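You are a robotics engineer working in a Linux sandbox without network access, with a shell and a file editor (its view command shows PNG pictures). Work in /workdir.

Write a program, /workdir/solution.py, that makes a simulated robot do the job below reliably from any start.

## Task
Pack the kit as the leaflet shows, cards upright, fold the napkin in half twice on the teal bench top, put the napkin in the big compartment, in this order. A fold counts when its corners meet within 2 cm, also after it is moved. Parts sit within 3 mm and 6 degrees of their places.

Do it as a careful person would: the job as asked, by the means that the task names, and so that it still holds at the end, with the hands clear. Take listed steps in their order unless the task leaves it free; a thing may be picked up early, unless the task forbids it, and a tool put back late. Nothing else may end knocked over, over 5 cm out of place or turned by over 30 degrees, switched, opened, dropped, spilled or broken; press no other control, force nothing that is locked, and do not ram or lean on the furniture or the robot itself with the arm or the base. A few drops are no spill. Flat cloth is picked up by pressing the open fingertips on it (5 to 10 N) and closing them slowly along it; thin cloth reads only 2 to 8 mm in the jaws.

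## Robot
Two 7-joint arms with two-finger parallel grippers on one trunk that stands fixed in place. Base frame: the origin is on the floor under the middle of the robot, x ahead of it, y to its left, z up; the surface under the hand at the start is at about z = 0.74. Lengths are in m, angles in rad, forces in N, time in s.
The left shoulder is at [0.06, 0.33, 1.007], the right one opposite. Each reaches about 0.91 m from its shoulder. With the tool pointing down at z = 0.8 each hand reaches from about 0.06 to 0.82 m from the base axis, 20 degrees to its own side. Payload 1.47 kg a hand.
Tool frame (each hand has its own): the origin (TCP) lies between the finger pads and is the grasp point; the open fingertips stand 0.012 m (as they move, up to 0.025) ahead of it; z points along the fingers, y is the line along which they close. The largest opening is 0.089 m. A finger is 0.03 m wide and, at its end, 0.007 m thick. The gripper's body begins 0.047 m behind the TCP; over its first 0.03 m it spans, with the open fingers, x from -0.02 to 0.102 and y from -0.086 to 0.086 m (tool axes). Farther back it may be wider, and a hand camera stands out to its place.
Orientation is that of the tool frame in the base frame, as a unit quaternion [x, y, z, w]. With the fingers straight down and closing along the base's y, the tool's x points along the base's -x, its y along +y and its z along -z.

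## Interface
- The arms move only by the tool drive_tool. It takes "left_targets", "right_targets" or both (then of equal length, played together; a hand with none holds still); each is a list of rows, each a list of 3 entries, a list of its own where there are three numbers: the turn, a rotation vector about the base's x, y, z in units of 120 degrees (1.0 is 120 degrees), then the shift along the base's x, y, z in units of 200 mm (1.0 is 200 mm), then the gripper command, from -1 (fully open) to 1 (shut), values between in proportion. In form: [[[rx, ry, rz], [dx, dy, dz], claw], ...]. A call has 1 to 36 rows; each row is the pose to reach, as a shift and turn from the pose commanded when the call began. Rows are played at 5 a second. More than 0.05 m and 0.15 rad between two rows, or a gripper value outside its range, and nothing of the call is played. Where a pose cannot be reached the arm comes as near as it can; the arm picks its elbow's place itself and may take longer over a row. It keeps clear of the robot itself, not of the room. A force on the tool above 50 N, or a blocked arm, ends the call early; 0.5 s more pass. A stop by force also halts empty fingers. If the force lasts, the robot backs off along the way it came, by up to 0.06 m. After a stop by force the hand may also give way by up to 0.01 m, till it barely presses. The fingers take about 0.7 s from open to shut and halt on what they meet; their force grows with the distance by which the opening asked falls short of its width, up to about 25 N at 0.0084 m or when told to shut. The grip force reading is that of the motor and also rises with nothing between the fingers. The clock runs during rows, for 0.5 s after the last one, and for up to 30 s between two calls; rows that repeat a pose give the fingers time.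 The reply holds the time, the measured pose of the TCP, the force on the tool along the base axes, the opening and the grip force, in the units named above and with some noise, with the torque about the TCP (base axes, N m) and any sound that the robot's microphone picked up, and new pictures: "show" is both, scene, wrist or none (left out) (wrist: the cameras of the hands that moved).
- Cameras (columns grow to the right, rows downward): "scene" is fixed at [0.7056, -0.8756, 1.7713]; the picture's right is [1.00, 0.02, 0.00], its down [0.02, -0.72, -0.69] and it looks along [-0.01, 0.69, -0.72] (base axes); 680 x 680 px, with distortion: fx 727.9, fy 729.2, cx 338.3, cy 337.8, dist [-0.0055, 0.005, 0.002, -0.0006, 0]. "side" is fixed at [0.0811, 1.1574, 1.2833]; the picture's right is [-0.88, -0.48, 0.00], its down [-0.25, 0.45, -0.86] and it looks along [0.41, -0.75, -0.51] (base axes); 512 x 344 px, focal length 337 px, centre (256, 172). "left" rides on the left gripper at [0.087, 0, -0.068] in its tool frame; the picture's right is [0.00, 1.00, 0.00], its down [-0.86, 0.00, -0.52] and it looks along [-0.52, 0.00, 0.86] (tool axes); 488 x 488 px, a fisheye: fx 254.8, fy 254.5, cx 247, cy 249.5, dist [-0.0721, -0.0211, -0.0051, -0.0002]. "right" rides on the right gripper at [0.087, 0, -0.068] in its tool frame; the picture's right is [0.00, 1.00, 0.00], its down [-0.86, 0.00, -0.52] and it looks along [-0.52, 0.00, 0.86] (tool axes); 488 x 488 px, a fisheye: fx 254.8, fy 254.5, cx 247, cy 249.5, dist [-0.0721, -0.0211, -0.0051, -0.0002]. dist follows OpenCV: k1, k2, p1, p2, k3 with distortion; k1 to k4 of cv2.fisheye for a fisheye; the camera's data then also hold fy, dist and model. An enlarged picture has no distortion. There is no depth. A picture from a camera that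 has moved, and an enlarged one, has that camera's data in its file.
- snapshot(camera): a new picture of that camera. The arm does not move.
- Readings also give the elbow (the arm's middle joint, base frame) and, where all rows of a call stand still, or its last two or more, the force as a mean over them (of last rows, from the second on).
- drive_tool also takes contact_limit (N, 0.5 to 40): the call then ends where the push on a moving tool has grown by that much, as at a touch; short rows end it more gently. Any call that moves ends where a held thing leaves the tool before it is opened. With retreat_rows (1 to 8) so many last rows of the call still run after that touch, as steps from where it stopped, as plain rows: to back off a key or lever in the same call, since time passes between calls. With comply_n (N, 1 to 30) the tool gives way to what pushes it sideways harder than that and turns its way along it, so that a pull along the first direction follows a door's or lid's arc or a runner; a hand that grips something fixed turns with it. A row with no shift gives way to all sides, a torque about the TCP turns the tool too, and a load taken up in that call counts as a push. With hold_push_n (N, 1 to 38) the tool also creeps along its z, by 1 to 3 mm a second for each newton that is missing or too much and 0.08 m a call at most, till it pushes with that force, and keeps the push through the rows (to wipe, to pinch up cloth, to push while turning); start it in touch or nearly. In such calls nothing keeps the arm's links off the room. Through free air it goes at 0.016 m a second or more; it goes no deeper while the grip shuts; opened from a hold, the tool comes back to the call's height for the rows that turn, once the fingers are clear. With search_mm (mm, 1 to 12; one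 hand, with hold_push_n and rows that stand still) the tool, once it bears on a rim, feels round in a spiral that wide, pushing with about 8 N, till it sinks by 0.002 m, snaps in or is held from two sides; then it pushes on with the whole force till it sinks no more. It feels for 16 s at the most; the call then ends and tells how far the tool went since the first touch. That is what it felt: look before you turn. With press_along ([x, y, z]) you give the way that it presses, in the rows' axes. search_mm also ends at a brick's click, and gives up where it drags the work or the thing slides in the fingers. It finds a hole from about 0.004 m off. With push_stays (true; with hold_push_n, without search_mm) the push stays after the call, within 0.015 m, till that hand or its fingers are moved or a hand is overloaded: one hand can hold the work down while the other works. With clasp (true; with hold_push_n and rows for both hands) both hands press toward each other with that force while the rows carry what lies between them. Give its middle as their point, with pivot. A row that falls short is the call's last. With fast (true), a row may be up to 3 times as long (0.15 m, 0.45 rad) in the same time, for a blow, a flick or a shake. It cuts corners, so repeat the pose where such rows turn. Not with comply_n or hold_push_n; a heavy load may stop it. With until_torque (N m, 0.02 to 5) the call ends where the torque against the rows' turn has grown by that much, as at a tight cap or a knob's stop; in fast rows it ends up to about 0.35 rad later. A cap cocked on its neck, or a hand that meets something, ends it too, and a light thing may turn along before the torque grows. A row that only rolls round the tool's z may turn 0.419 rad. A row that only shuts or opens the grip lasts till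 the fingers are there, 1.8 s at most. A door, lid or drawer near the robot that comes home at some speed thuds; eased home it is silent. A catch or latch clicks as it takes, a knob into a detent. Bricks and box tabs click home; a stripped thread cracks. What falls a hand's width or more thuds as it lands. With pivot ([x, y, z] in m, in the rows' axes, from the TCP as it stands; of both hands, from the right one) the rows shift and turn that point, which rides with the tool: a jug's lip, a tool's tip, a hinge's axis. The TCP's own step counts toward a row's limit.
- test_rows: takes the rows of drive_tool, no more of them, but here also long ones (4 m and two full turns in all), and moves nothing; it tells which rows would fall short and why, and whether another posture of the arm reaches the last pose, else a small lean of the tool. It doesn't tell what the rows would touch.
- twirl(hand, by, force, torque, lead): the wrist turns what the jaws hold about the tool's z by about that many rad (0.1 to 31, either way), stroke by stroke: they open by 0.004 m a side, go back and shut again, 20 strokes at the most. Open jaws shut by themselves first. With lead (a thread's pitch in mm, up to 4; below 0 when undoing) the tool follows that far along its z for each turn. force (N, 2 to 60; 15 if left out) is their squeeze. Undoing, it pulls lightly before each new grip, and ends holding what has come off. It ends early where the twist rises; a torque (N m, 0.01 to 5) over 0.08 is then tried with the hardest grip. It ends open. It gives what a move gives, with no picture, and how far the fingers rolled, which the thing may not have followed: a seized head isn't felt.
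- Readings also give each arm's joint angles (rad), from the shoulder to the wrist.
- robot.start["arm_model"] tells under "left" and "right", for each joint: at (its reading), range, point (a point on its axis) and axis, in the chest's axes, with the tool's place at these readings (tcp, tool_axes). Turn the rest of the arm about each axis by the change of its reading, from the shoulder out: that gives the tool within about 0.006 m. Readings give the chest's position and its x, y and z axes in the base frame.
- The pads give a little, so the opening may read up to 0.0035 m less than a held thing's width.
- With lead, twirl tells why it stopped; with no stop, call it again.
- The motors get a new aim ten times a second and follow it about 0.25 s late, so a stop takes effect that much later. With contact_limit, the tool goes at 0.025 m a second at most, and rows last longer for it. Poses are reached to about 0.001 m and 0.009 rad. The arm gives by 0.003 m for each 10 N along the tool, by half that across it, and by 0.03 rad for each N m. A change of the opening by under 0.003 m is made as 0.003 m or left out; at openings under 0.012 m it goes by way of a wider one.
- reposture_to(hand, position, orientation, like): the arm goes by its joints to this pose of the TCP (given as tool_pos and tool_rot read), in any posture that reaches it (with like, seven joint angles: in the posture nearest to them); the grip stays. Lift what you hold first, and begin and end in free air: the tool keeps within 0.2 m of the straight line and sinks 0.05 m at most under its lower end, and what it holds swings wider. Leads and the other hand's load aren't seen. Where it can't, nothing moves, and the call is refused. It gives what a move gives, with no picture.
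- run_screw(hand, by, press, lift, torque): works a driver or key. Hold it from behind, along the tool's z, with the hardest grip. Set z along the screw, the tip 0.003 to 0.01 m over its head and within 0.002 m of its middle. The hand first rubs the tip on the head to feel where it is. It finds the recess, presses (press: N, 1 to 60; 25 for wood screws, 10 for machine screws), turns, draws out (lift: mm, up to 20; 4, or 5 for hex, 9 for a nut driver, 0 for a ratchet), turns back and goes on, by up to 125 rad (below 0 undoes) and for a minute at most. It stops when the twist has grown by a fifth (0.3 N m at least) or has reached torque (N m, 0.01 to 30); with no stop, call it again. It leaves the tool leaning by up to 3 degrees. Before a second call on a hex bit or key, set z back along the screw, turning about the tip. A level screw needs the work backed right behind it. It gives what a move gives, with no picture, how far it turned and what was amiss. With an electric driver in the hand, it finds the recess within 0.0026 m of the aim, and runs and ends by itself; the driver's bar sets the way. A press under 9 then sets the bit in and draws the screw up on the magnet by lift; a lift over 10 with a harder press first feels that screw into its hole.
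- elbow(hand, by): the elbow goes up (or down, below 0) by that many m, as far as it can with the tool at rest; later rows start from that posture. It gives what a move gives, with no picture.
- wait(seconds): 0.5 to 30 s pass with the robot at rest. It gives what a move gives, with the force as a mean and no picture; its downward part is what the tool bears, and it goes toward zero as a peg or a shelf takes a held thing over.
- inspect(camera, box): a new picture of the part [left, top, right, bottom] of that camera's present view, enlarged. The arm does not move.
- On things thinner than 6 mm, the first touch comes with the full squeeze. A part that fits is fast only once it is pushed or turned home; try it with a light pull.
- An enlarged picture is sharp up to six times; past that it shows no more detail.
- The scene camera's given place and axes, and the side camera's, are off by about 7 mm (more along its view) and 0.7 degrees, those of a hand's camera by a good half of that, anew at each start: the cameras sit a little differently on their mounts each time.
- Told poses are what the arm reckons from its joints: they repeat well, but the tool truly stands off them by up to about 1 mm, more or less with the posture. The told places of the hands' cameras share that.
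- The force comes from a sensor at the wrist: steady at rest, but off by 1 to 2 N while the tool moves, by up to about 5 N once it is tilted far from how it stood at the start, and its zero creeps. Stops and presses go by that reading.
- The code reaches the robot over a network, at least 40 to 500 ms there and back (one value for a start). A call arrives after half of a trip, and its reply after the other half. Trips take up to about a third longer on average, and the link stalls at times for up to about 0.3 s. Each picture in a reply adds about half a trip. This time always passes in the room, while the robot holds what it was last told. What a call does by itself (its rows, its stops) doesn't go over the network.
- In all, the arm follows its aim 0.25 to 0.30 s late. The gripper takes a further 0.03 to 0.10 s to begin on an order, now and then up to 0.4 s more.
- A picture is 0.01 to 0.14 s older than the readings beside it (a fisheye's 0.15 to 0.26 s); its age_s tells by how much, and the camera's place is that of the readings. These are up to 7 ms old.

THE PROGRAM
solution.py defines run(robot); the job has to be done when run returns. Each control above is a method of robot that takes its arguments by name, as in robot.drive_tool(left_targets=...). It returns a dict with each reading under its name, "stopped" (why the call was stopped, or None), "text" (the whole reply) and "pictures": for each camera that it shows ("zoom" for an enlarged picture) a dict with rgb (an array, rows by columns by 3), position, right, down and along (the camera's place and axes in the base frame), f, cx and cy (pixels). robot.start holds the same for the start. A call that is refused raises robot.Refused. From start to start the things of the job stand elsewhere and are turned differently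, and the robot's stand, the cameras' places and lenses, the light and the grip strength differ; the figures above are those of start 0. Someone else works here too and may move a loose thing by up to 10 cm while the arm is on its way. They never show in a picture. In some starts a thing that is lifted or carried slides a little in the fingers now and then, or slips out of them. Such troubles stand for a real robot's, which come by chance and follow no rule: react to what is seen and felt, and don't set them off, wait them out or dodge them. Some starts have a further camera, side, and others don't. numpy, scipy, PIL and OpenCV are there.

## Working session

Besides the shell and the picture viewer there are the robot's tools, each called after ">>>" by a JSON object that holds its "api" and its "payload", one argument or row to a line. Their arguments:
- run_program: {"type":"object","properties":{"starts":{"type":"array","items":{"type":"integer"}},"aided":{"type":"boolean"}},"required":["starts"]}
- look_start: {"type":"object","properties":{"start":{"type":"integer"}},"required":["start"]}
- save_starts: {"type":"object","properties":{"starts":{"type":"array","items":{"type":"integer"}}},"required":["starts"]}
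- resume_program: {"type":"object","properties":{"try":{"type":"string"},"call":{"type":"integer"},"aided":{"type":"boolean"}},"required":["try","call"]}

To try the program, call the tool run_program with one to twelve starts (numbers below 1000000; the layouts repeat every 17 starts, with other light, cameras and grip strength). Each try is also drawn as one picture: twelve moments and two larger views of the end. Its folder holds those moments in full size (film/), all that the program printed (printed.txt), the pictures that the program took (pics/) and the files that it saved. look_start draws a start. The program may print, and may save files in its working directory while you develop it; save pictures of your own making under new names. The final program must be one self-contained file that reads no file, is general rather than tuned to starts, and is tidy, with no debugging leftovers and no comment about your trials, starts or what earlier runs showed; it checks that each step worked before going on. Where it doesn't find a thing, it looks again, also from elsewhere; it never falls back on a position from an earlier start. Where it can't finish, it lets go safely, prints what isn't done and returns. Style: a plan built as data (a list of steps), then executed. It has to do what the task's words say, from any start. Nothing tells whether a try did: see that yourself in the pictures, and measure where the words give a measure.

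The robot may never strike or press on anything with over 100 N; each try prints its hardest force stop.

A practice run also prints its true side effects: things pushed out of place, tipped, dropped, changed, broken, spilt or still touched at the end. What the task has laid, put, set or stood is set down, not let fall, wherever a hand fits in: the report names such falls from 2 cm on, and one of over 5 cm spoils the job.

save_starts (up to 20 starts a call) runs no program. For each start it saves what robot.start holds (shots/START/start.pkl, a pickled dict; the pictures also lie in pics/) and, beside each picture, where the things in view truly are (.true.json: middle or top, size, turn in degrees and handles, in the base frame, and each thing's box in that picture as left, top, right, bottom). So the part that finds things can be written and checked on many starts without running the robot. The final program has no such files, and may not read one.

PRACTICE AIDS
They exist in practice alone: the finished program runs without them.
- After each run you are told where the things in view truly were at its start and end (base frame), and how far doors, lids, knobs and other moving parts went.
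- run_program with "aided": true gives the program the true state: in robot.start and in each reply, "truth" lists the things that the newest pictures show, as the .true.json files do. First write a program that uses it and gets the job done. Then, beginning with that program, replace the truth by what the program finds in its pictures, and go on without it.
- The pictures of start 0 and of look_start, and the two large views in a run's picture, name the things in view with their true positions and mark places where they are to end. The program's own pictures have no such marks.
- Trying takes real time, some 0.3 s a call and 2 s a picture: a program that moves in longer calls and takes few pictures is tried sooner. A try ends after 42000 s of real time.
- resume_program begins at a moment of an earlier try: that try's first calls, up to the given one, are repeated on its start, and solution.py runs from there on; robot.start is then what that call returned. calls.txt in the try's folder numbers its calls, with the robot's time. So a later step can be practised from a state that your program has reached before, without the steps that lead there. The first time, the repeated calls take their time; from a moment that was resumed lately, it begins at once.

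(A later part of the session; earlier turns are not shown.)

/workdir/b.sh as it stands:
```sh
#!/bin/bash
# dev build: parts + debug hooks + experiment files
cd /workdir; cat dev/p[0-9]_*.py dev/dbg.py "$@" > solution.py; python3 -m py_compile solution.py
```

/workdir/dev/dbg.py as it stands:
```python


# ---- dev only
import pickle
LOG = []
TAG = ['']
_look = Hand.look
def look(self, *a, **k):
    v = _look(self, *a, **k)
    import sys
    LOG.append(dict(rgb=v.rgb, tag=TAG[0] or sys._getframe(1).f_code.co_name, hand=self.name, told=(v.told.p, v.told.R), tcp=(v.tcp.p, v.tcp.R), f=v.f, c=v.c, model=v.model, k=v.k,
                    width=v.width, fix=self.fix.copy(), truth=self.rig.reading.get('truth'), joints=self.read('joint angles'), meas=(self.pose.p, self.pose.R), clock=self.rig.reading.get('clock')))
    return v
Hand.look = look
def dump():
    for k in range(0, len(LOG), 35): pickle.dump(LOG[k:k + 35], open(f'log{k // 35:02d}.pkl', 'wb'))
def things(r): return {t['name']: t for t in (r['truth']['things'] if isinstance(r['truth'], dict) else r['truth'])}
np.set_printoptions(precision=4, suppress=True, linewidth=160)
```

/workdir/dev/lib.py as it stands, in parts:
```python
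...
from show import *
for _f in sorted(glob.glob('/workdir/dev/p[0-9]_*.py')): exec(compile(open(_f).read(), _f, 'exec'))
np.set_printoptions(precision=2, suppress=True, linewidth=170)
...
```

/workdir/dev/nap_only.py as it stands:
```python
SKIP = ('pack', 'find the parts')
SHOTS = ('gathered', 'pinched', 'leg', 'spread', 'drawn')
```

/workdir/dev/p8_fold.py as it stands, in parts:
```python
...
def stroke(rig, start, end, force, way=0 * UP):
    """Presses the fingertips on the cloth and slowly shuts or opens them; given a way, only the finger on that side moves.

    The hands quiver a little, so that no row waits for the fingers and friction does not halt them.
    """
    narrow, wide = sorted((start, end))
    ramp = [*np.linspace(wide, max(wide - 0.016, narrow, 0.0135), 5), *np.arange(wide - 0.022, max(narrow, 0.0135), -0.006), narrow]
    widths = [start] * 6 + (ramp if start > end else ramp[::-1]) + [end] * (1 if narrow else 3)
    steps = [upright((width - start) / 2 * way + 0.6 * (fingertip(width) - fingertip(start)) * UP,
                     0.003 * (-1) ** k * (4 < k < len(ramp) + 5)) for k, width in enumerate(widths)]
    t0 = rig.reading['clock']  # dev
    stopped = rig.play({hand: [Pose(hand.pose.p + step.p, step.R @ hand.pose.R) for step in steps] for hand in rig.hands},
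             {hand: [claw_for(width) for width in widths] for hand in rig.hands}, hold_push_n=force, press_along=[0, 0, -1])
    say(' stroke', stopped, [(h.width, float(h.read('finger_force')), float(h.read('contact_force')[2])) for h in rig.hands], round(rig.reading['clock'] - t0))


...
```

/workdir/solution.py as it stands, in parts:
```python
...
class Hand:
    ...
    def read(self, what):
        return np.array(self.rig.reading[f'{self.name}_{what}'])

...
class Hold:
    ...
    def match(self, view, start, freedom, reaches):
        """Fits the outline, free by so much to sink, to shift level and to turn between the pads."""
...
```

>>> {"api": "run_program", "payload": {
  "starts": [50,55,67,68,69,73,74],
  "aided": true
}}

```text
start 50: the program crashed; ended at 115 s after 74 calls; force stops 0; side effects: none; picture: runs/084_start50/film.png
truly, at the start (base frame, m): gift box middle [0.621, -0.134, 0.758], turned -94.0 degrees; dill seed jar middle [0.443, -0.386, 0.773], turned 58.0 degrees; mustard seed jar middle [0.481, -0.544, 0.773], turned 55.0 degrees; chilli flake jar middle [0.851, -0.415, 0.773], turned 173.0 degrees; peppercorn jar middle [0.49, -0.447, 0.773], turned 52.0 degrees; garlic bulb middle [0.681, -0.391, 0.766], turned 88.0 degrees; salt pot middle [0.313, -0.372, 0.769], turned 44.0 degrees; vinegar bottle middle [0.824, -0.316, 0.793], turned -100.0 degrees; wooden tamper middle [0.642, -0.473, 0.785], turned 61.0 degrees; box divider middle [0.528, -0.31, 0.767], turned 1.0 degrees; gift card middle [0.698, -0.305, 0.773], turned 1.0 degrees; kit price ticket middle [0.743, -0.399, 0.769], turned -82.0 degrees; napkin middle [0.617, 0.219, 0.742], its own corners [[0.451, 0.359, 0.741], [0.478, 0.054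, 0.741], [0.784, 0.075, 0.741], [0.756, 0.389, 0.741]], 93% lying open; teal bench top top [0.613, -0.01, 0.74], turned -90.0 degrees; big compartment top [0.565, -0.13, 0.746], turned -94.0 degrees; cup tread middle [0.488, -0.91, 0.746], turned -90.0 degrees
truly, at the end (base frame, m): gift box middle [0.621, -0.134, 0.758], turned -94.0 degrees; dill seed jar middle [0.443, -0.386, 0.773], turned 58.0 degrees; mustard seed jar middle [0.481, -0.544, 0.773], turned 55.0 degrees; chilli flake jar middle [0.851, -0.415, 0.773], turned 173.0 degrees; peppercorn jar middle [0.49, -0.447, 0.773], turned 52.0 degrees; garlic bulb middle [0.681, -0.391, 0.766], turned 88.0 degrees; salt pot middle [0.313, -0.372, 0.769], turned 44.0 degrees; vinegar bottle middle [0.824, -0.316, 0.793], turned -100.0 degrees; wooden tamper middle [0.642, -0.473, 0.785], turned 61.0 degrees; box divider middle [0.528, -0.31, 0.767], turned 1.0 degrees; gift card middle [0.698, -0.305, 0.773], turned 1.0 degrees; napkin middle [0.617, 0.219, 0.742], its own corners [[0.451, 0.359, 0.741], [0.477, 0.054, 0.741], [0.784, 0.075, 0.741], [0.756, 0.389, 0.741]], 93% lying open; teal bench top top [0.613, -0.01, 0.74], turned -90.0 degrees; big compartment top [0.565, -0.13, 0.746], turned -94.0 degrees; pickling kit leaflet middle [0.929, 0.163, 0.873], turned -88.0 degrees; divider rack middle [0.583, -0.308, 0.748], turned 1.0 degrees
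Traceback (most recent call last):
  File "solution.py", line 1788, in run
    try: carry_out(action, arguments)
         ~~~~~~~~~^^^^^^^^^^^^^^^^^^^
  File "solution.py", line 1695, in carry_out
    return action(*arguments)
  File "solution.py", line 1611, in fold_first
    pinch(rig, 0.036, 7.5, 0.003 * self.cloth.facing(0).R[:, 0])
    ~~~~~^^^^^^^^^^^^^^^^^^^^^^^^^^^^^^^^^^^^^^^^^^^^^^^^^^^^^^^
TypeError: pinch() takes 3 positional arguments but 4 were given

start 55: the program crashed; ended at 105 s after 74 calls; force stops 0; side effects: none; picture: runs/084_start55/film.png
truly, at the start (base frame, m): gift box middle [0.631, -0.161, 0.758], turned -90.0 degrees; dill seed jar middle [0.597, -0.43, 0.773], turned 55.0 degrees; mustard seed jar middle [0.303, -0.295, 0.773], turned -2.0 degrees; chilli flake jar middle [0.916, -0.206, 0.773], turned -141.0 degrees; peppercorn jar middle [0.402, -0.322, 0.773], turned 72.0 degrees; garlic bulb middle [0.419, -0.427, 0.766], turned -168.0 degrees; salt pot middle [0.703, -0.442, 0.769], turned 52.0 degrees; vinegar bottle middle [0.656, -0.549, 0.793], turned -92.0 degrees; wooden tamper middle [0.495, -0.56, 0.785], turned 176.0 degrees; box divider middle [0.576, -0.321, 0.767], turned 1.0 degrees; gift card middle [0.746, -0.319, 0.773], turned 1.0 degrees; kit price ticket middle [0.822, -0.39, 0.769], turned -72.0 degrees; napkin middle [0.563, 0.199, 0.742], its own corners [[0.405, 0.349, 0.741], [0.414, 0.043, 0.741], [0.721, 0.045, 0.741], [0.712, 0.36, 0.741]], 92% lying open; teal bench top top [0.613, -0.01, 0.74], turned -90.0 degrees; big compartment top [0.575, -0.161, 0.746], turned -90.0 degrees; divider rack middle [0.631, -0.321, 0.748], turned 1.0 degrees
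truly, at the end (base frame, m): gift box middle [0.631, -0.161, 0.758], turned -90.0 degrees; dill seed jar middle [0.597, -0.43, 0.773], turned 55.0 degrees; mustard seed jar middle [0.303, -0.295, 0.773], turned -2.0 degrees; chilli flake jar middle [0.916, -0.206, 0.773], turned -141.0 degrees; peppercorn jar middle [0.402, -0.322, 0.773], turned 72.0 degrees; salt pot middle [0.703, -0.442, 0.769], turned 52.0 degrees; vinegar bottle middle [0.656, -0.549, 0.793], turned -92.0 degrees; wooden tamper middle [0.495, -0.56, 0.785], turned 176.0 degrees; box divider middle [0.576, -0.321, 0.767], turned 1.0 degrees; gift card middle [0.746, -0.319, 0.773], turned 1.0 degrees; kit price ticket middle [0.822, -0.39, 0.769], turned -72.0 degrees; napkin middle [0.563, 0.199, 0.742], its own corners [[0.405, 0.349, 0.741], [0.414, 0.043, 0.741], [0.721, 0.045, 0.741], [0.712, 0.36, 0.741]], 92% lying open; teal bench top top [0.613, -0.01, 0.74], turned -90.0 degrees; big compartment top [0.575, -0.161, 0.746], turned -90.0 degrees; pickling kit leaflet middle [0.931, 0.118, 0.873], turned -90.0 degrees; divider rack middle [0.631, -0.321, 0.748], turned 1.0 degrees
Traceback (most recent call last):
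  File "solution.py", line 1788, in run
    try: carry_out(action, arguments)
         ~~~~~~~~~^^^^^^^^^^^^^^^^^^^
  File "solution.py", line 1695, in carry_out
    return action(*arguments)
  File "solution.py", line 1611, in fold_first
    pinch(rig, 0.036, 7.5, 0.003 * self.cloth.facing(0).R[:, 0])
    ~~~~~^^^^^^^^^^^^^^^^^^^^^^^^^^^^^^^^^^^^^^^^^^^^^^^^^^^^^^^
TypeError: pinch() takes 3 positional arguments but 4 were given

start 67: the program crashed; ended at 122 s after 74 calls; force stops 0; side effects: none; picture: runs/084_start67/film.png
truly, at the start (base frame, m): gift box middle [0.621, -0.134, 0.758], turned -94.0 degrees; dill seed jar middle [0.443, -0.386, 0.773], turned 58.0 degrees; mustard seed jar middle [0.481, -0.544, 0.773], turned 55.0 degrees; chilli flake jar middle [0.851, -0.415, 0.773], turned 173.0 degrees; peppercorn jar middle [0.49, -0.447, 0.773], turned 52.0 degrees; garlic bulb middle [0.681, -0.391, 0.766], turned 88.0 degrees; salt pot middle [0.313, -0.372, 0.769], turned 44.0 degrees; vinegar bottle middle [0.824, -0.316, 0.793], turned -100.0 degrees; wooden tamper middle [0.642, -0.473, 0.785], turned 61.0 degrees; box divider middle [0.528, -0.31, 0.767], turned 1.0 degrees; gift card middle [0.698, -0.305, 0.773], turned 1.0 degrees; kit price ticket middle [0.743, -0.399, 0.769], turned -82.0 degrees; napkin middle [0.617, 0.219, 0.742], its own corners [[0.451, 0.359, 0.741], [0.478, 0.054, 0.741], [0.784, 0.075, 0.741], [0.756, 0.389, 0.741]], 93% lying open; teal bench top top [0.613, -0.01, 0.74], turned -90.0 degrees; big compartment top [0.565, -0.13, 0.746], turned -94.0 degrees; divider rack middle [0.583, -0.308, 0.748], turned 1.0 degrees
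truly, at the end (base frame, m): gift box middle [0.621, -0.134, 0.758], turned -94.0 degrees; dill seed jar middle [0.443, -0.386, 0.773], turned 58.0 degrees; mustard seed jar middle [0.481, -0.544, 0.773], turned 55.0 degrees; chilli flake jar middle [0.851, -0.415, 0.773], turned 173.0 degrees; peppercorn jar middle [0.49, -0.447, 0.773], turned 52.0 degrees; garlic bulb middle [0.681, -0.391, 0.766], turned 88.0 degrees; salt pot middle [0.313, -0.372, 0.769], turned 44.0 degrees; vinegar bottle middle [0.824, -0.316, 0.793], turned -100.0 degrees; wooden tamper middle [0.642, -0.473, 0.785], turned 61.0 degrees; box divider middle [0.528, -0.31, 0.767], turned 1.0 degrees; gift card middle [0.698, -0.305, 0.773], turned 1.0 degrees; kit price ticket middle [0.743, -0.399, 0.769], turned -82.0 degrees; napkin middle [0.617, 0.219, 0.742], its own corners [[0.451, 0.359, 0.741], [0.477, 0.054, 0.741], [0.784, 0.075, 0.741], [0.756, 0.389, 0.741]], 93% lying open; teal bench top top [0.613, -0.01, 0.74], turned -90.0 degrees; big compartment top [0.565, -0.13, 0.746], turned -94.0 degrees; pickling kit leaflet middle [0.929, 0.163, 0.873], turned -88.0 degrees
Traceback (most recent call last):
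  File "solution.py", line 1788, in run
    try: carry_out(action, arguments)
         ~~~~~~~~~^^^^^^^^^^^^^^^^^^^
  File "solution.py", line 1695, in carry_out
    return action(*arguments)
  File "solution.py", line 1611, in fold_first
    pinch(rig, 0.036, 7.5, 0.003 * self.cloth.facing(0).R[:, 0])
    ~~~~~^^^^^^^^^^^^^^^^^^^^^^^^^^^^^^^^^^^^^^^^^^^^^^^^^^^^^^^
TypeError: pinch() takes 3 positional arguments but 4 were given

start 68: the program crashed; ended at 135 s after 89 calls; force stops 0; side effects: none; picture: runs/084_start68/film.png
truly, at the start (base frame, m): gift box middle [0.646, 0.064, 0.758], turned -89.0 degrees; dill seed jar middle [0.852, -0.324, 0.773], turned 113.0 degrees; mustard seed jar middle [0.646, -0.213, 0.773], turned -30.0 degrees; chilli flake jar middle [0.744, -0.319, 0.773], turned -59.0 degrees; peppercorn jar middle [0.513, -0.295, 0.773], turned 111.0 degrees; garlic bulb middle [0.748, -0.182, 0.766], turned 120.0 degrees; salt pot middle [0.579, -0.267, 0.769], turned -10.0 degrees; vinegar bottle middle [0.74, -0.253, 0.793], turned 151.0 degrees; wooden tamper middle [0.379, -0.115, 0.785], turned -33.0 degrees; box divider middle [0.63, -0.123, 0.767], turned 0.0 degrees; gift card middle [0.8, -0.122, 0.773], turned 0.0 degrees; kit price ticket middle [0.899, -0.119, 0.769], turned -76.0 degrees; napkin middle [0.617, 0.405, 0.742], its own corners [[0.417, 0.49, 0.741], [0.532, 0.207, 0.741], [0.819, 0.317, 0.741], [0.699, 0.609, 0.741]], 93% lying open; teal bench top top [0.663, 0.19, 0.74], turned -90.0 degrees; big compartment top [0.59, 0.063, 0.746], turned -89.0 degrees; cup tread middle [0.538, -0.71, 0.746], turned -90.0 degrees
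truly, at the end (base frame, m): gift box middle [0.646, 0.064, 0.758], turned -89.0 degrees; dill seed jar middle [0.852, -0.324, 0.773], turned 113.0 degrees; mustard seed jar middle [0.646, -0.213, 0.773], turned -30.0 degrees; chilli flake jar middle [0.744, -0.319, 0.773], turned -59.0 degrees; peppercorn jar middle [0.513, -0.295, 0.773], turned 111.0 degrees; garlic bulb middle [0.748, -0.182, 0.766], turned 120.0 degrees; salt pot middle [0.579, -0.267, 0.769], turned -10.0 degrees; vinegar bottle middle [0.74, -0.253, 0.793], turned 151.0 degrees; wooden tamper middle [0.379, -0.115, 0.785], turned -33.0 degrees; box divider middle [0.63, -0.123, 0.767], turned 0.0 degrees; gift card middle [0.8, -0.122, 0.773], turned 0.0 degrees; kit price ticket middle [0.899, -0.119, 0.769], turned -76.0 degrees; napkin middle [0.44, 0.368, 0.741], its own corners [[0.284, 0.524, 0.741], [0.292, 0.207, 0.741], [0.601, 0.217, 0.741], [0.589, 0.53, 0.741]], 94% lying open; teal bench top top [0.663, 0.19, 0.74], turned -90.0 degrees; big compartment top [0.59, 0.063, 0.746], turned -89.0 degrees; divider rack middle [0.685, -0.123, 0.748], turned 0.0 degrees
Traceback (most recent call last):
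  File "solution.py", line 1788, in run
    try: carry_out(action, arguments)
         ~~~~~~~~~^^^^^^^^^^^^^^^^^^^
  File "solution.py", line 1695, in carry_out
    return action(*arguments)
  File "solution.py", line 1611, in fold_first
    pinch(rig, 0.036, 7.5, 0.003 * self.cloth.facing(0).R[:, 0])
    ~~~~~^^^^^^^^^^^^^^^^^^^^^^^^^^^^^^^^^^^^^^^^^^^^^^^^^^^^^^^
TypeError: pinch() takes 3 positional arguments but 4 were given

start 69: the program crashed; ended at 126 s after 89 calls; force stops 0; side effects: none; picture: runs/084_start69/film.png
truly, at the start (base frame, m): gift box middle [0.61, -0.001, 0.758], turned -91.0 degrees; dill seed jar middle [0.83, -0.345, 0.773], turned 126.0 degrees; mustard seed jar middle [0.333, -0.166, 0.773], turned 85.0 degrees; chilli flake jar middle [0.607, -0.228, 0.773], turned -103.0 degrees; peppercorn jar middle [0.505, -0.236, 0.773], turned 97.0 degrees; garlic bulb middle [0.425, -0.362, 0.766], turned -34.0 degrees; salt pot middle [0.545, -0.326, 0.769], turned -143.0 degrees; vinegar bottle middle [0.655, -0.311, 0.793], turned 87.0 degrees; wooden tamper middle [0.759, -0.345, 0.785], turned -44.0 degrees; box divider middle [0.639, -0.154, 0.767], turned 0.0 degrees; gift card middle [0.809, -0.154, 0.773], turned 0.0 degrees; kit price ticket middle [0.71, -0.23, 0.769], turned -117.0 degrees; napkin middle [0.607, 0.375, 0.742], its own corners [[0.41, 0.469, 0.741], [0.513, 0.181, 0.741], [0.805, 0.278, 0.741], [0.699, 0.575, 0.741]], 92% lying open; teal bench top top [0.613, 0.14, 0.74], turned -90.0 degrees; big compartment top [0.554, -0.001, 0.746], turned -91.0 degrees; cup tread middle [0.488, -0.76, 0.746], turned -90.0 degrees
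truly, at the end (base frame, m): gift box middle [0.61, -0.001, 0.758], turned -91.0 degrees; dill seed jar middle [0.83, -0.345, 0.773], turned 126.0 degrees; mustard seed jar middle [0.333, -0.166, 0.773], turned 85.0 degrees; chilli flake jar middle [0.607, -0.228, 0.773], turned -103.0 degrees; peppercorn jar middle [0.505, -0.236, 0.773], turned 97.0 degrees; garlic bulb middle [0.425, -0.362, 0.766], turned -34.0 degrees; salt pot middle [0.545, -0.326, 0.769], turned -143.0 degrees; vinegar bottle middle [0.655, -0.311, 0.793], turned 87.0 degrees; wooden tamper middle [0.759, -0.345, 0.785], turned -44.0 degrees; box divider middle [0.639, -0.154, 0.767], turned 0.0 degrees; gift card middle [0.809, -0.154, 0.773], turned 0.0 degrees; kit price ticket middle [0.71, -0.23, 0.769], turned -117.0 degrees; napkin middle [0.437, 0.307, 0.741], its own corners [[0.276, 0.454, 0.741], [0.294, 0.142, 0.741], [0.602, 0.16, 0.741], [0.581, 0.472, 0.741]], 94% lying open; teal bench top top [0.613, 0.14, 0.74], turned -90.0 degrees; big compartment top [0.554, -0.001, 0.746], turned -91.0 degrees; divider rack middle [0.694, -0.154, 0.748], turned 0.0 degrees
Traceback (most recent call last):
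  File "solution.py", line 1788, in run
    try: carry_out(action, arguments)
         ~~~~~~~~~^^^^^^^^^^^^^^^^^^^
  File "solution.py", line 1695, in carry_out
    return action(*arguments)
  File "solution.py", line 1611, in fold_first
    pinch(rig, 0.036, 7.5, 0.003 * self.cloth.facing(0).R[:, 0])
    ~~~~~^^^^^^^^^^^^^^^^^^^^^^^^^^^^^^^^^^^^^^^^^^^^^^^^^^^^^^^
TypeError: pinch() takes 3 positional arguments but 4 were given

start 73: the program crashed; ended at 145 s after 89 calls; force stops 0; side effects: none; picture: runs/084_start73/film.png
truly, at the start (base frame, m): gift box middle [0.574, -0.039, 0.758], turned -84.0 degrees; dill seed jar middle [0.405, -0.261, 0.773], turned 38.0 degrees; mustard seed jar middle [0.468, -0.295, 0.773], turned 16.0 degrees; chilli flake jar middle [0.883, -0.318, 0.773], turned -31.0 degrees; peppercorn jar middle [0.678, -0.428, 0.773], turned 133.0 degrees; garlic bulb middle [0.609, -0.289, 0.766], turned -140.0 degrees; salt pot middle [0.714, -0.364, 0.769], turned -67.0 degrees; vinegar bottle middle [0.514, -0.371, 0.793], turned 132.0 degrees; wooden tamper middle [0.534, -0.297, 0.785], turned -97.0 degrees; box divider middle [0.569, -0.213, 0.767], turned 2.0 degrees; gift card middle [0.739, -0.208, 0.773], turned 2.0 degrees; kit price ticket middle [0.818, -0.291, 0.769], turned -69.0 degrees; napkin middle [0.607, 0.343, 0.742], its own corners [[0.428, 0.467, 0.741], [0.483, 0.167, 0.741], [0.787, 0.216, 0.741], [0.729, 0.525, 0.741]], 92% lying open; teal bench top top [0.613, 0.09, 0.74], turned -90.0 degrees; big compartment top [0.518, -0.044, 0.746], turned -84.0 degrees; cup tread middle [0.488, -0.81, 0.746], turned -90.0 degrees
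truly, at the end (base frame, m): gift box middle [0.574, -0.039, 0.758], turned -84.0 degrees; dill seed jar middle [0.405, -0.261, 0.773], turned 38.0 degrees; mustard seed jar middle [0.468, -0.295, 0.773], turned 16.0 degrees; chilli flake jar middle [0.883, -0.318, 0.773], turned -31.0 degrees; peppercorn jar middle [0.678, -0.428, 0.773], turned 133.0 degrees; garlic bulb middle [0.609, -0.289, 0.766], turned -140.0 degrees; salt pot middle [0.714, -0.364, 0.769], turned -67.0 degrees; vinegar bottle middle [0.514, -0.371, 0.793], turned 132.0 degrees; wooden tamper middle [0.534, -0.297, 0.785], turned -97.0 degrees; box divider middle [0.569, -0.213, 0.767], turned 2.0 degrees; gift card middle [0.739, -0.208, 0.773], turned 2.0 degrees; kit price ticket middle [0.818, -0.291, 0.769], turned -69.0 degrees; napkin middle [0.444, 0.29, 0.741], its own corners [[0.277, 0.43, 0.741], [0.31, 0.119, 0.741], [0.616, 0.151, 0.741], [0.58, 0.462, 0.741]], 93% lying open; teal bench top top [0.613, 0.09, 0.74], turned -90.0 degrees; big compartment top [0.518, -0.044, 0.746], turned -84.0 degrees; divider rack middle [0.624, -0.212, 0.748], turned 2.0 degrees
Traceback (most recent call last):
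  File "solution.py", line 1788, in run
    try: carry_out(action, arguments)
         ~~~~~~~~~^^^^^^^^^^^^^^^^^^^
  File "solution.py", line 1695, in carry_out
    return action(*arguments)
  File "solution.py", line 1611, in fold_first
    pinch(rig, 0.036, 7.5, 0.003 * self.cloth.facing(0).R[:, 0])
    ~~~~~^^^^^^^^^^^^^^^^^^^^^^^^^^^^^^^^^^^^^^^^^^^^^^^^^^^^^^^
TypeError: pinch() takes 3 positional arguments but 4 were given

start 74: the program crashed; ended at 141 s after 89 calls; force stops 0; side effects: none; picture: runs/084_start74/film.png
truly, at the start (base frame, m): gift box middle [0.583, -0.058, 0.758], turned -88.0 degrees; dill seed jar middle [0.415, -0.346, 0.773], turned 85.0 degrees; mustard seed jar middle [0.558, -0.281, 0.773], turned 135.0 degrees; chilli flake jar middle [0.852, -0.201, 0.773], turned -104.0 degrees; peppercorn jar middle [0.643, -0.349, 0.773], turned 100.0 degrees; garlic bulb middle [0.716, -0.377, 0.766], turned 59.0 degrees; salt pot middle [0.292, -0.299, 0.769], turned -120.0 degrees; vinegar bottle middle [0.54, -0.346, 0.793], turned -172.0 degrees; wooden tamper middle [0.341, -0.135, 0.785], turned 136.0 degrees; box divider middle [0.584, -0.217, 0.767], turned 0.0 degrees; gift card middle [0.754, -0.216, 0.773], turned 0.0 degrees; kit price ticket middle [0.841, -0.297, 0.769], turned -97.0 degrees; napkin middle [0.631, 0.345, 0.742], its own corners [[0.456, 0.475, 0.741], [0.501, 0.172, 0.741], [0.806, 0.211, 0.741], [0.759, 0.523, 0.741]], 92% lying open; teal bench top top [0.613, 0.09, 0.74], turned -90.0 degrees; big compartment top [0.527, -0.06, 0.746], turned -88.0 degrees; cup tread middle [0.488, -0.81, 0.746], turned -90.0 degrees
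truly, at the end (base frame, m): gift box middle [0.583, -0.058, 0.758], turned -88.0 degrees; dill seed jar middle [0.415, -0.346, 0.773], turned 85.0 degrees; mustard seed jar middle [0.558, -0.281, 0.773], turned 135.0 degrees; chilli flake jar middle [0.852, -0.201, 0.773], turned -104.0 degrees; peppercorn jar middle [0.643, -0.349, 0.773], turned 100.0 degrees; garlic bulb middle [0.716, -0.377, 0.766], turned 59.0 degrees; salt pot middle [0.292, -0.299, 0.769], turned -120.0 degrees; vinegar bottle middle [0.54, -0.346, 0.793], turned -172.0 degrees; wooden tamper middle [0.341, -0.135, 0.785], turned 136.0 degrees; box divider middle [0.584, -0.217, 0.767], turned 0.0 degrees; gift card middle [0.754, -0.216, 0.773], turned 0.0 degrees; kit price ticket middle [0.841, -0.297, 0.769], turned -97.0 degrees; napkin middle [0.459, 0.267, 0.741], its own corners [[0.292, 0.409, 0.741], [0.323, 0.096, 0.741], [0.63, 0.127, 0.741], [0.597, 0.439, 0.741]], 94% lying open; teal bench top top [0.613, 0.09, 0.74], turned -90.0 degrees; big compartment top [0.527, -0.06, 0.746], turned -88.0 degrees; divider rack middle [0.639, -0.217, 0.748], turned 0.0 degrees
Traceback (most recent call last):
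  File "solution.py", line 1788, in run
    try: carry_out(action, arguments)
         ~~~~~~~~~^^^^^^^^^^^^^^^^^^^
  File "solution.py", line 1695, in carry_out
    return action(*arguments)
  File "solution.py", line 1611, in fold_first
    pinch(rig, 0.036, 7.5, 0.003 * self.cloth.facing(0).R[:, 0])
    ~~~~~^^^^^^^^^^^^^^^^^^^^^^^^^^^^^^^^^^^^^^^^^^^^^^^^^^^^^^^
TypeError: pinch() takes 3 positional arguments but 4 were given
```

```bash
cd /workdir && cat > dev/lint.py <<'EOF'
import ast, builtins, sys, symtable, collections
src = open(sys.argv[1]).read(); tree = ast.parse(src)
top = symtable.symtable(src, 'x', 'exec'); known = {s.get_name() for s in top.get_symbols() if s.is_assigned() or s.is_imported() or s.is_namespace()} | set(dir(builtins))
def walk(t):
    for s in t.get_symbols():
        if s.is_global() and s.is_referenced() and s.get_name() not in known and not s.get_name().startswith('__'): print('undefined', s.get_name(), 'in', t.get_name())
    for c in t.get_children(): walk(c)
walk(top)
funcs, methods = {}, collections.defaultdict(list)
for n in tree.body:
    if isinstance(n, ast.FunctionDef): funcs[n.name] = [(n, 0)]
    if isinstance(n, ast.ClassDef):
        for m in n.body:
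            if isinstance(m, ast.FunctionDef):
                methods[m.name].append((m, 1))
                if m.name == '__init__': funcs[n.name] = [(m, 1)]
def fits(call, f, skip):
    names = [a.arg for a in f.args.args][skip:]; need = names[:len(names) - len(f.args.defaults)]
    if any(isinstance(a, ast.Starred) for a in call.args) or any(k.arg is None for k in call.keywords): return True
    kw = [k.arg for k in call.keywords]
    if len(call.args) > len(names) and not f.args.vararg: return False
    if not f.args.kwarg and any(k not in names + [a.arg for a in f.args.kwonlyargs] for k in kw): return False
    return all(n in kw for n in need[len(call.args):])
attrs = {n.attr for n in ast.walk(tree) if isinstance(n, ast.Attribute) and isinstance(n.ctx, ast.Store)} | set(methods)
attrs |= {t.id for c in tree.body if isinstance(c, ast.ClassDef) for a in c.body if isinstance(a, ast.Assign) for t in ast.walk(a) if isinstance(t, ast.Name)}
for c in ast.walk(tree):
    if isinstance(c, ast.Attribute) and isinstance(c.value, ast.Name) and c.value.id in ('self', 'rig', 'hand', 'part', 'hold', 'view', 'packer', 'folder', 'take', 'put', 'pose', 'room') and c.attr not in attrs: print('attr?', c.lineno, c.attr)
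    if isinstance(c, ast.Call):
        cands = funcs.get(c.func.id) if isinstance(c.func, ast.Name) else methods.get(c.func.attr) if isinstance(c.func, ast.Attribute) and c.func.attr != '__init__' and ast.unparse(c.func.value) not in ('np', 'cv2', 'np.linalg') else None
        if cands and not any(fits(c, *f) for f in cands): print('arity', c.lineno, ast.unparse(c)[:80])
if len(sys.argv) > 2:
    used = collections.Counter([n.id for n in ast.walk(tree) if isinstance(n, ast.Name) and isinstance(n.ctx, ast.Load)] + [n.attr for n in ast.walk(tree) if isinstance(n, ast.Attribute) and isinstance(n.ctx, ast.Load)])
    print('unused:', [n for n in (known - set(dir(builtins))) | attrs if not used[n] and not n.startswith('__') and n != 'run'])
    for f in ast.walk(tree):
        if isinstance(f, ast.FunctionDef):
            st = {n.id for n in ast.walk(f) if isinstance(n, ast.Name) and isinstance(n.ctx, ast.Store)} | {a.arg for a in f.args.args}; ld = {n.id for n in ast.walk(f) if isinstance(n, ast.Name) and isinstance(n.ctx, ast.Load)}
            if st - ld - {'_', 'self'}: print('unused in', f.name, st - ld - {'_', 'self'})
    print('long lines:', [k + 1 for k, l in enumerate(src.split('\n')) if len(l) > 135])
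EOF
cat > dev/strip.py <<'EOF'
import glob, re
out = []
for f in sorted(glob.glob('/workdir/dev/p[0-9]_*.py')):
    for l in open(f):
        if re.match(r'\s*(say|probe|peek)\(', l) or l.rstrip().endswith('# dev'): continue
        out.append(re.sub(r'\bdev_\w+ = ', '', l))
open('/workdir/solution.py', 'w').write(''.join(out))
EOF
cat > f.sh <<'EOF'
#!/bin/bash
# final build
cd /workdir; python3 dev/strip.py; python3 -m py_compile solution.py; python3 dev/lint.py solution.py all
EOF
chmod +x f.sh; echo 'python3 dev/lint.py solution.py' >> b.sh
./b.sh dev/pk.py dev/full.py dev/nap_only.py; sed -i 's/pinch(rig, 0.036, 7.5, 0.003 \* self.cloth.facing(0).R\[:, 0\])/pinch(rig, 0.036, 7.5)/; s/    stopped = rig.play({hand: \[Pose(hand.pose.p + step.p/    dev_stopped = rig.play({hand: [Pose(hand.pose.p + step.p/; s/say(. stroke., stopped/say(" stroke", dev_stopped/' dev/p8_fold.py; echo ---; ./f.sh; echo ---; ./b.sh dev/pk.py dev/full.py dev/nap_only.py
```

```text
arity 1016 self.pose(self.part.cloud)
arity 1469 hand.pose([0, 0, fingertip(hand.width)])
arity 1611 pinch(rig, 0.036, 7.5, 0.003 * self.cloth.facing(0).R[:, 0])
arity 851 other.pose(other.cloud)
arity 1017 self.hand.pose(points[points[:, 0] > -0.06])
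arity 1237 part.pose(part.height * UP)
arity 1252 part.pose(part.cloud)
arity 1090 hand.pose(corners([-0.015, -0.04, -0.01], [0.015, 0.04, 0.025]))
arity 1768 h.pose(corners([0.01, -0.045, -0.01], [0.025, 0.045, 0.045]))
arity 1125 part.pose(part.cloud)
arity 1167 other.pose(other.cloud)
arity 1167 hold.place(hold.part.cloud)
arity 1062 other.pose(other.cloud)
arity 1739 part.pose([0, 0, part.height / 2])
arity 1244 hand.pose(corners([-0.015, 0, fingertip(0)], [0.015, 0, fingertip(0)]))
---
arity 1015 self.pose(self.part.cloud)
arity 1444 hand.pose([0, 0, fingertip(hand.width)])
arity 850 other.pose(other.cloud)
arity 1016 self.hand.pose(points[points[:, 0] > -0.06])
arity 1226 part.pose(part.height * UP)
arity 1238 part.pose(part.cloud)
arity 1089 hand.pose(corners([-0.015, -0.04, -0.01], [0.015, 0.04, 0.025]))
arity 1122 part.pose(part.cloud)
arity 1161 other.pose(other.cloud)
arity 1161 hold.place(hold.part.cloud)
arity 1061 other.pose(other.cloud)
arity 1232 hand.pose(corners([-0.015, 0, fingertip(0)], [0.015, 0, fingertip(0)]))
unused: ['how']
unused in spot_parts {'score'}
unused in unwind {'ok', 'before'}
unused in holds {'depth'}
unused in approach {'stopped'}
unused in tamp {'level'}
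unused in insert {'ok', 'before'}
long lines: [1041, 1123, 1526, 1593, 1626]
---
arity 1016 self.pose(self.part.cloud)
arity 1469 hand.pose([0, 0, fingertip(hand.width)])
arity 851 other.pose(other.cloud)
arity 1017 self.hand.pose(points[points[:, 0] > -0.06])
arity 1237 part.pose(part.height * UP)
arity 1252 part.pose(part.cloud)
arity 1090 hand.pose(corners([-0.015, -0.04, -0.01], [0.015, 0.04, 0.025]))
arity 1768 h.pose(corners([0.01, -0.045, -0.01], [0.025, 0.045, 0.045]))
arity 1125 part.pose(part.cloud)
arity 1167 other.pose(other.cloud)
arity 1167 hold.place(hold.part.cloud)
arity 1062 other.pose(other.cloud)
arity 1739 part.pose([0, 0, part.height / 2])
arity 1244 hand.pose(corners([-0.015, 0, fingertip(0)], [0.015, 0, fingertip(0)]))
```

```bash
cd /workdir && cat dev/lint.py && cat b.sh f.sh && wc -l dev/p[0-9]_*.py
```

```text
import ast, builtins, sys, symtable, collections
src = open(sys.argv[1]).read(); tree = ast.parse(src)
top = symtable.symtable(src, 'x', 'exec'); known = {s.get_name() for s in top.get_symbols() if s.is_assigned() or s.is_imported() or s.is_namespace()} | set(dir(builtins))
def walk(t):
    for s in t.get_symbols():
        if s.is_global() and s.is_referenced() and s.get_name() not in known and not s.get_name().startswith('__'): print('undefined', s.get_name(), 'in', t.get_name())
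    for c in t.get_children(): walk(c)
walk(top)
funcs, methods = {}, collections.defaultdict(list)
for n in tree.body:
    if isinstance(n, ast.FunctionDef): funcs[n.name] = [(n, 0)]
    if isinstance(n, ast.ClassDef):
        for m in n.body:
            if isinstance(m, ast.FunctionDef):
                methods[m.name].append((m, 1))
                if m.name == '__init__': funcs[n.name] = [(m, 1)]
def fits(call, f, skip):
    names = [a.arg for a in f.args.args][skip:]; need = names[:len(names) - len(f.args.defaults)]
    if any(isinstance(a, ast.Starred) for a in call.args) or any(k.arg is None for k in call.keywords): return True
    kw = [k.arg for k in call.keywords]
    if len(call.args) > len(names) and not f.args.vararg: return False
    if not f.args.kwarg and any(k not in names + [a.arg for a in f.args.kwonlyargs] for k in kw): return False
    return all(n in kw for n in need[len(call.args):])
attrs = {n.attr for n in ast.walk(tree) if isinstance(n, ast.Attribute) and isinstance(n.ctx, ast.Store)} | set(methods)
attrs |= {t.id for c in tree.body if isinstance(c, ast.ClassDef) for a in c.body if isinstance(a, ast.Assign) for t in ast.walk(a) if isinstance(t, ast.Name)}
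for c in ast.walk(tree):
    if isinstance(c, ast.Attribute) and isinstance(c.value, ast.Name) and c.value.id in ('self', 'rig', 'hand', 'part', 'hold', 'view', 'packer', 'folder', 'take', 'put', 'pose', 'room') and c.attr not in attrs: print('attr?', c.lineno, c.attr)
    if isinstance(c, ast.Call):
        cands = funcs.get(c.func.id) if isinstance(c.func, ast.Name) else methods.get(c.func.attr) if isinstance(c.func, ast.Attribute) and c.func.attr != '__init__' and ast.unparse(c.func.value) not in ('np', 'cv2', 'np.linalg') else None
        if cands and not any(fits(c, *f) for f in cands): print('arity', c.lineno, ast.unparse(c)[:80])
if len(sys.argv) > 2:
    used = collections.Counter([n.id for n in ast.walk(tree) if isinstance(n, ast.Name) and isinstance(n.ctx, ast.Load)] + [n.attr for n in ast.walk(tree) if isinstance(n, ast.Attribute) and isinstance(n.ctx, ast.Load)])
    print('unused:', [n for n in (known - set(dir(builtins))) | attrs if not used[n] and not n.startswith('__') and n != 'run'])
    for f in ast.walk(tree):
        if isinstance(f, ast.FunctionDef):
            st = {n.id for n in ast.walk(f) if isinstance(n, ast.Name) and isinstance(n.ctx, ast.Store)} | {a.arg for a in f.args.args}; ld = {n.id for n in ast.walk(f) if isinstance(n, ast.Name) and isinstance(n.ctx, ast.Load)}
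            if st - ld - {'_', 'self'}: print('unused in', f.name, st - ld - {'_', 'self'})
    print('long lines:', [k + 1 for k, l in enumerate(src.split('\n')) if len(l) > 135])
#!/bin/bash
# dev build: parts + debug hooks + experiment files
cd /workdir; cat dev/p[0-9]_*.py dev/dbg.py "$@" > solution.py; python3 -m py_compile solution.py
python3 dev/lint.py solution.py
#!/bin/bash
# final build
cd /workdir; python3 dev/strip.py; python3 -m py_compile solution.py; python3 dev/lint.py solution.py all
  222 dev/p0_base.py
  206 dev/p1_hand.py
  191 dev/p2_edges.py
  107 dev/p3_kit.py
  162 dev/p4_parts.py
   86 dev/p5_plan.py
  318 dev/p6_pack.py
   84 dev/p7_napkin.py
  295 dev/p8_fold.py
   41 dev/p9_job.py
 1712 total
```

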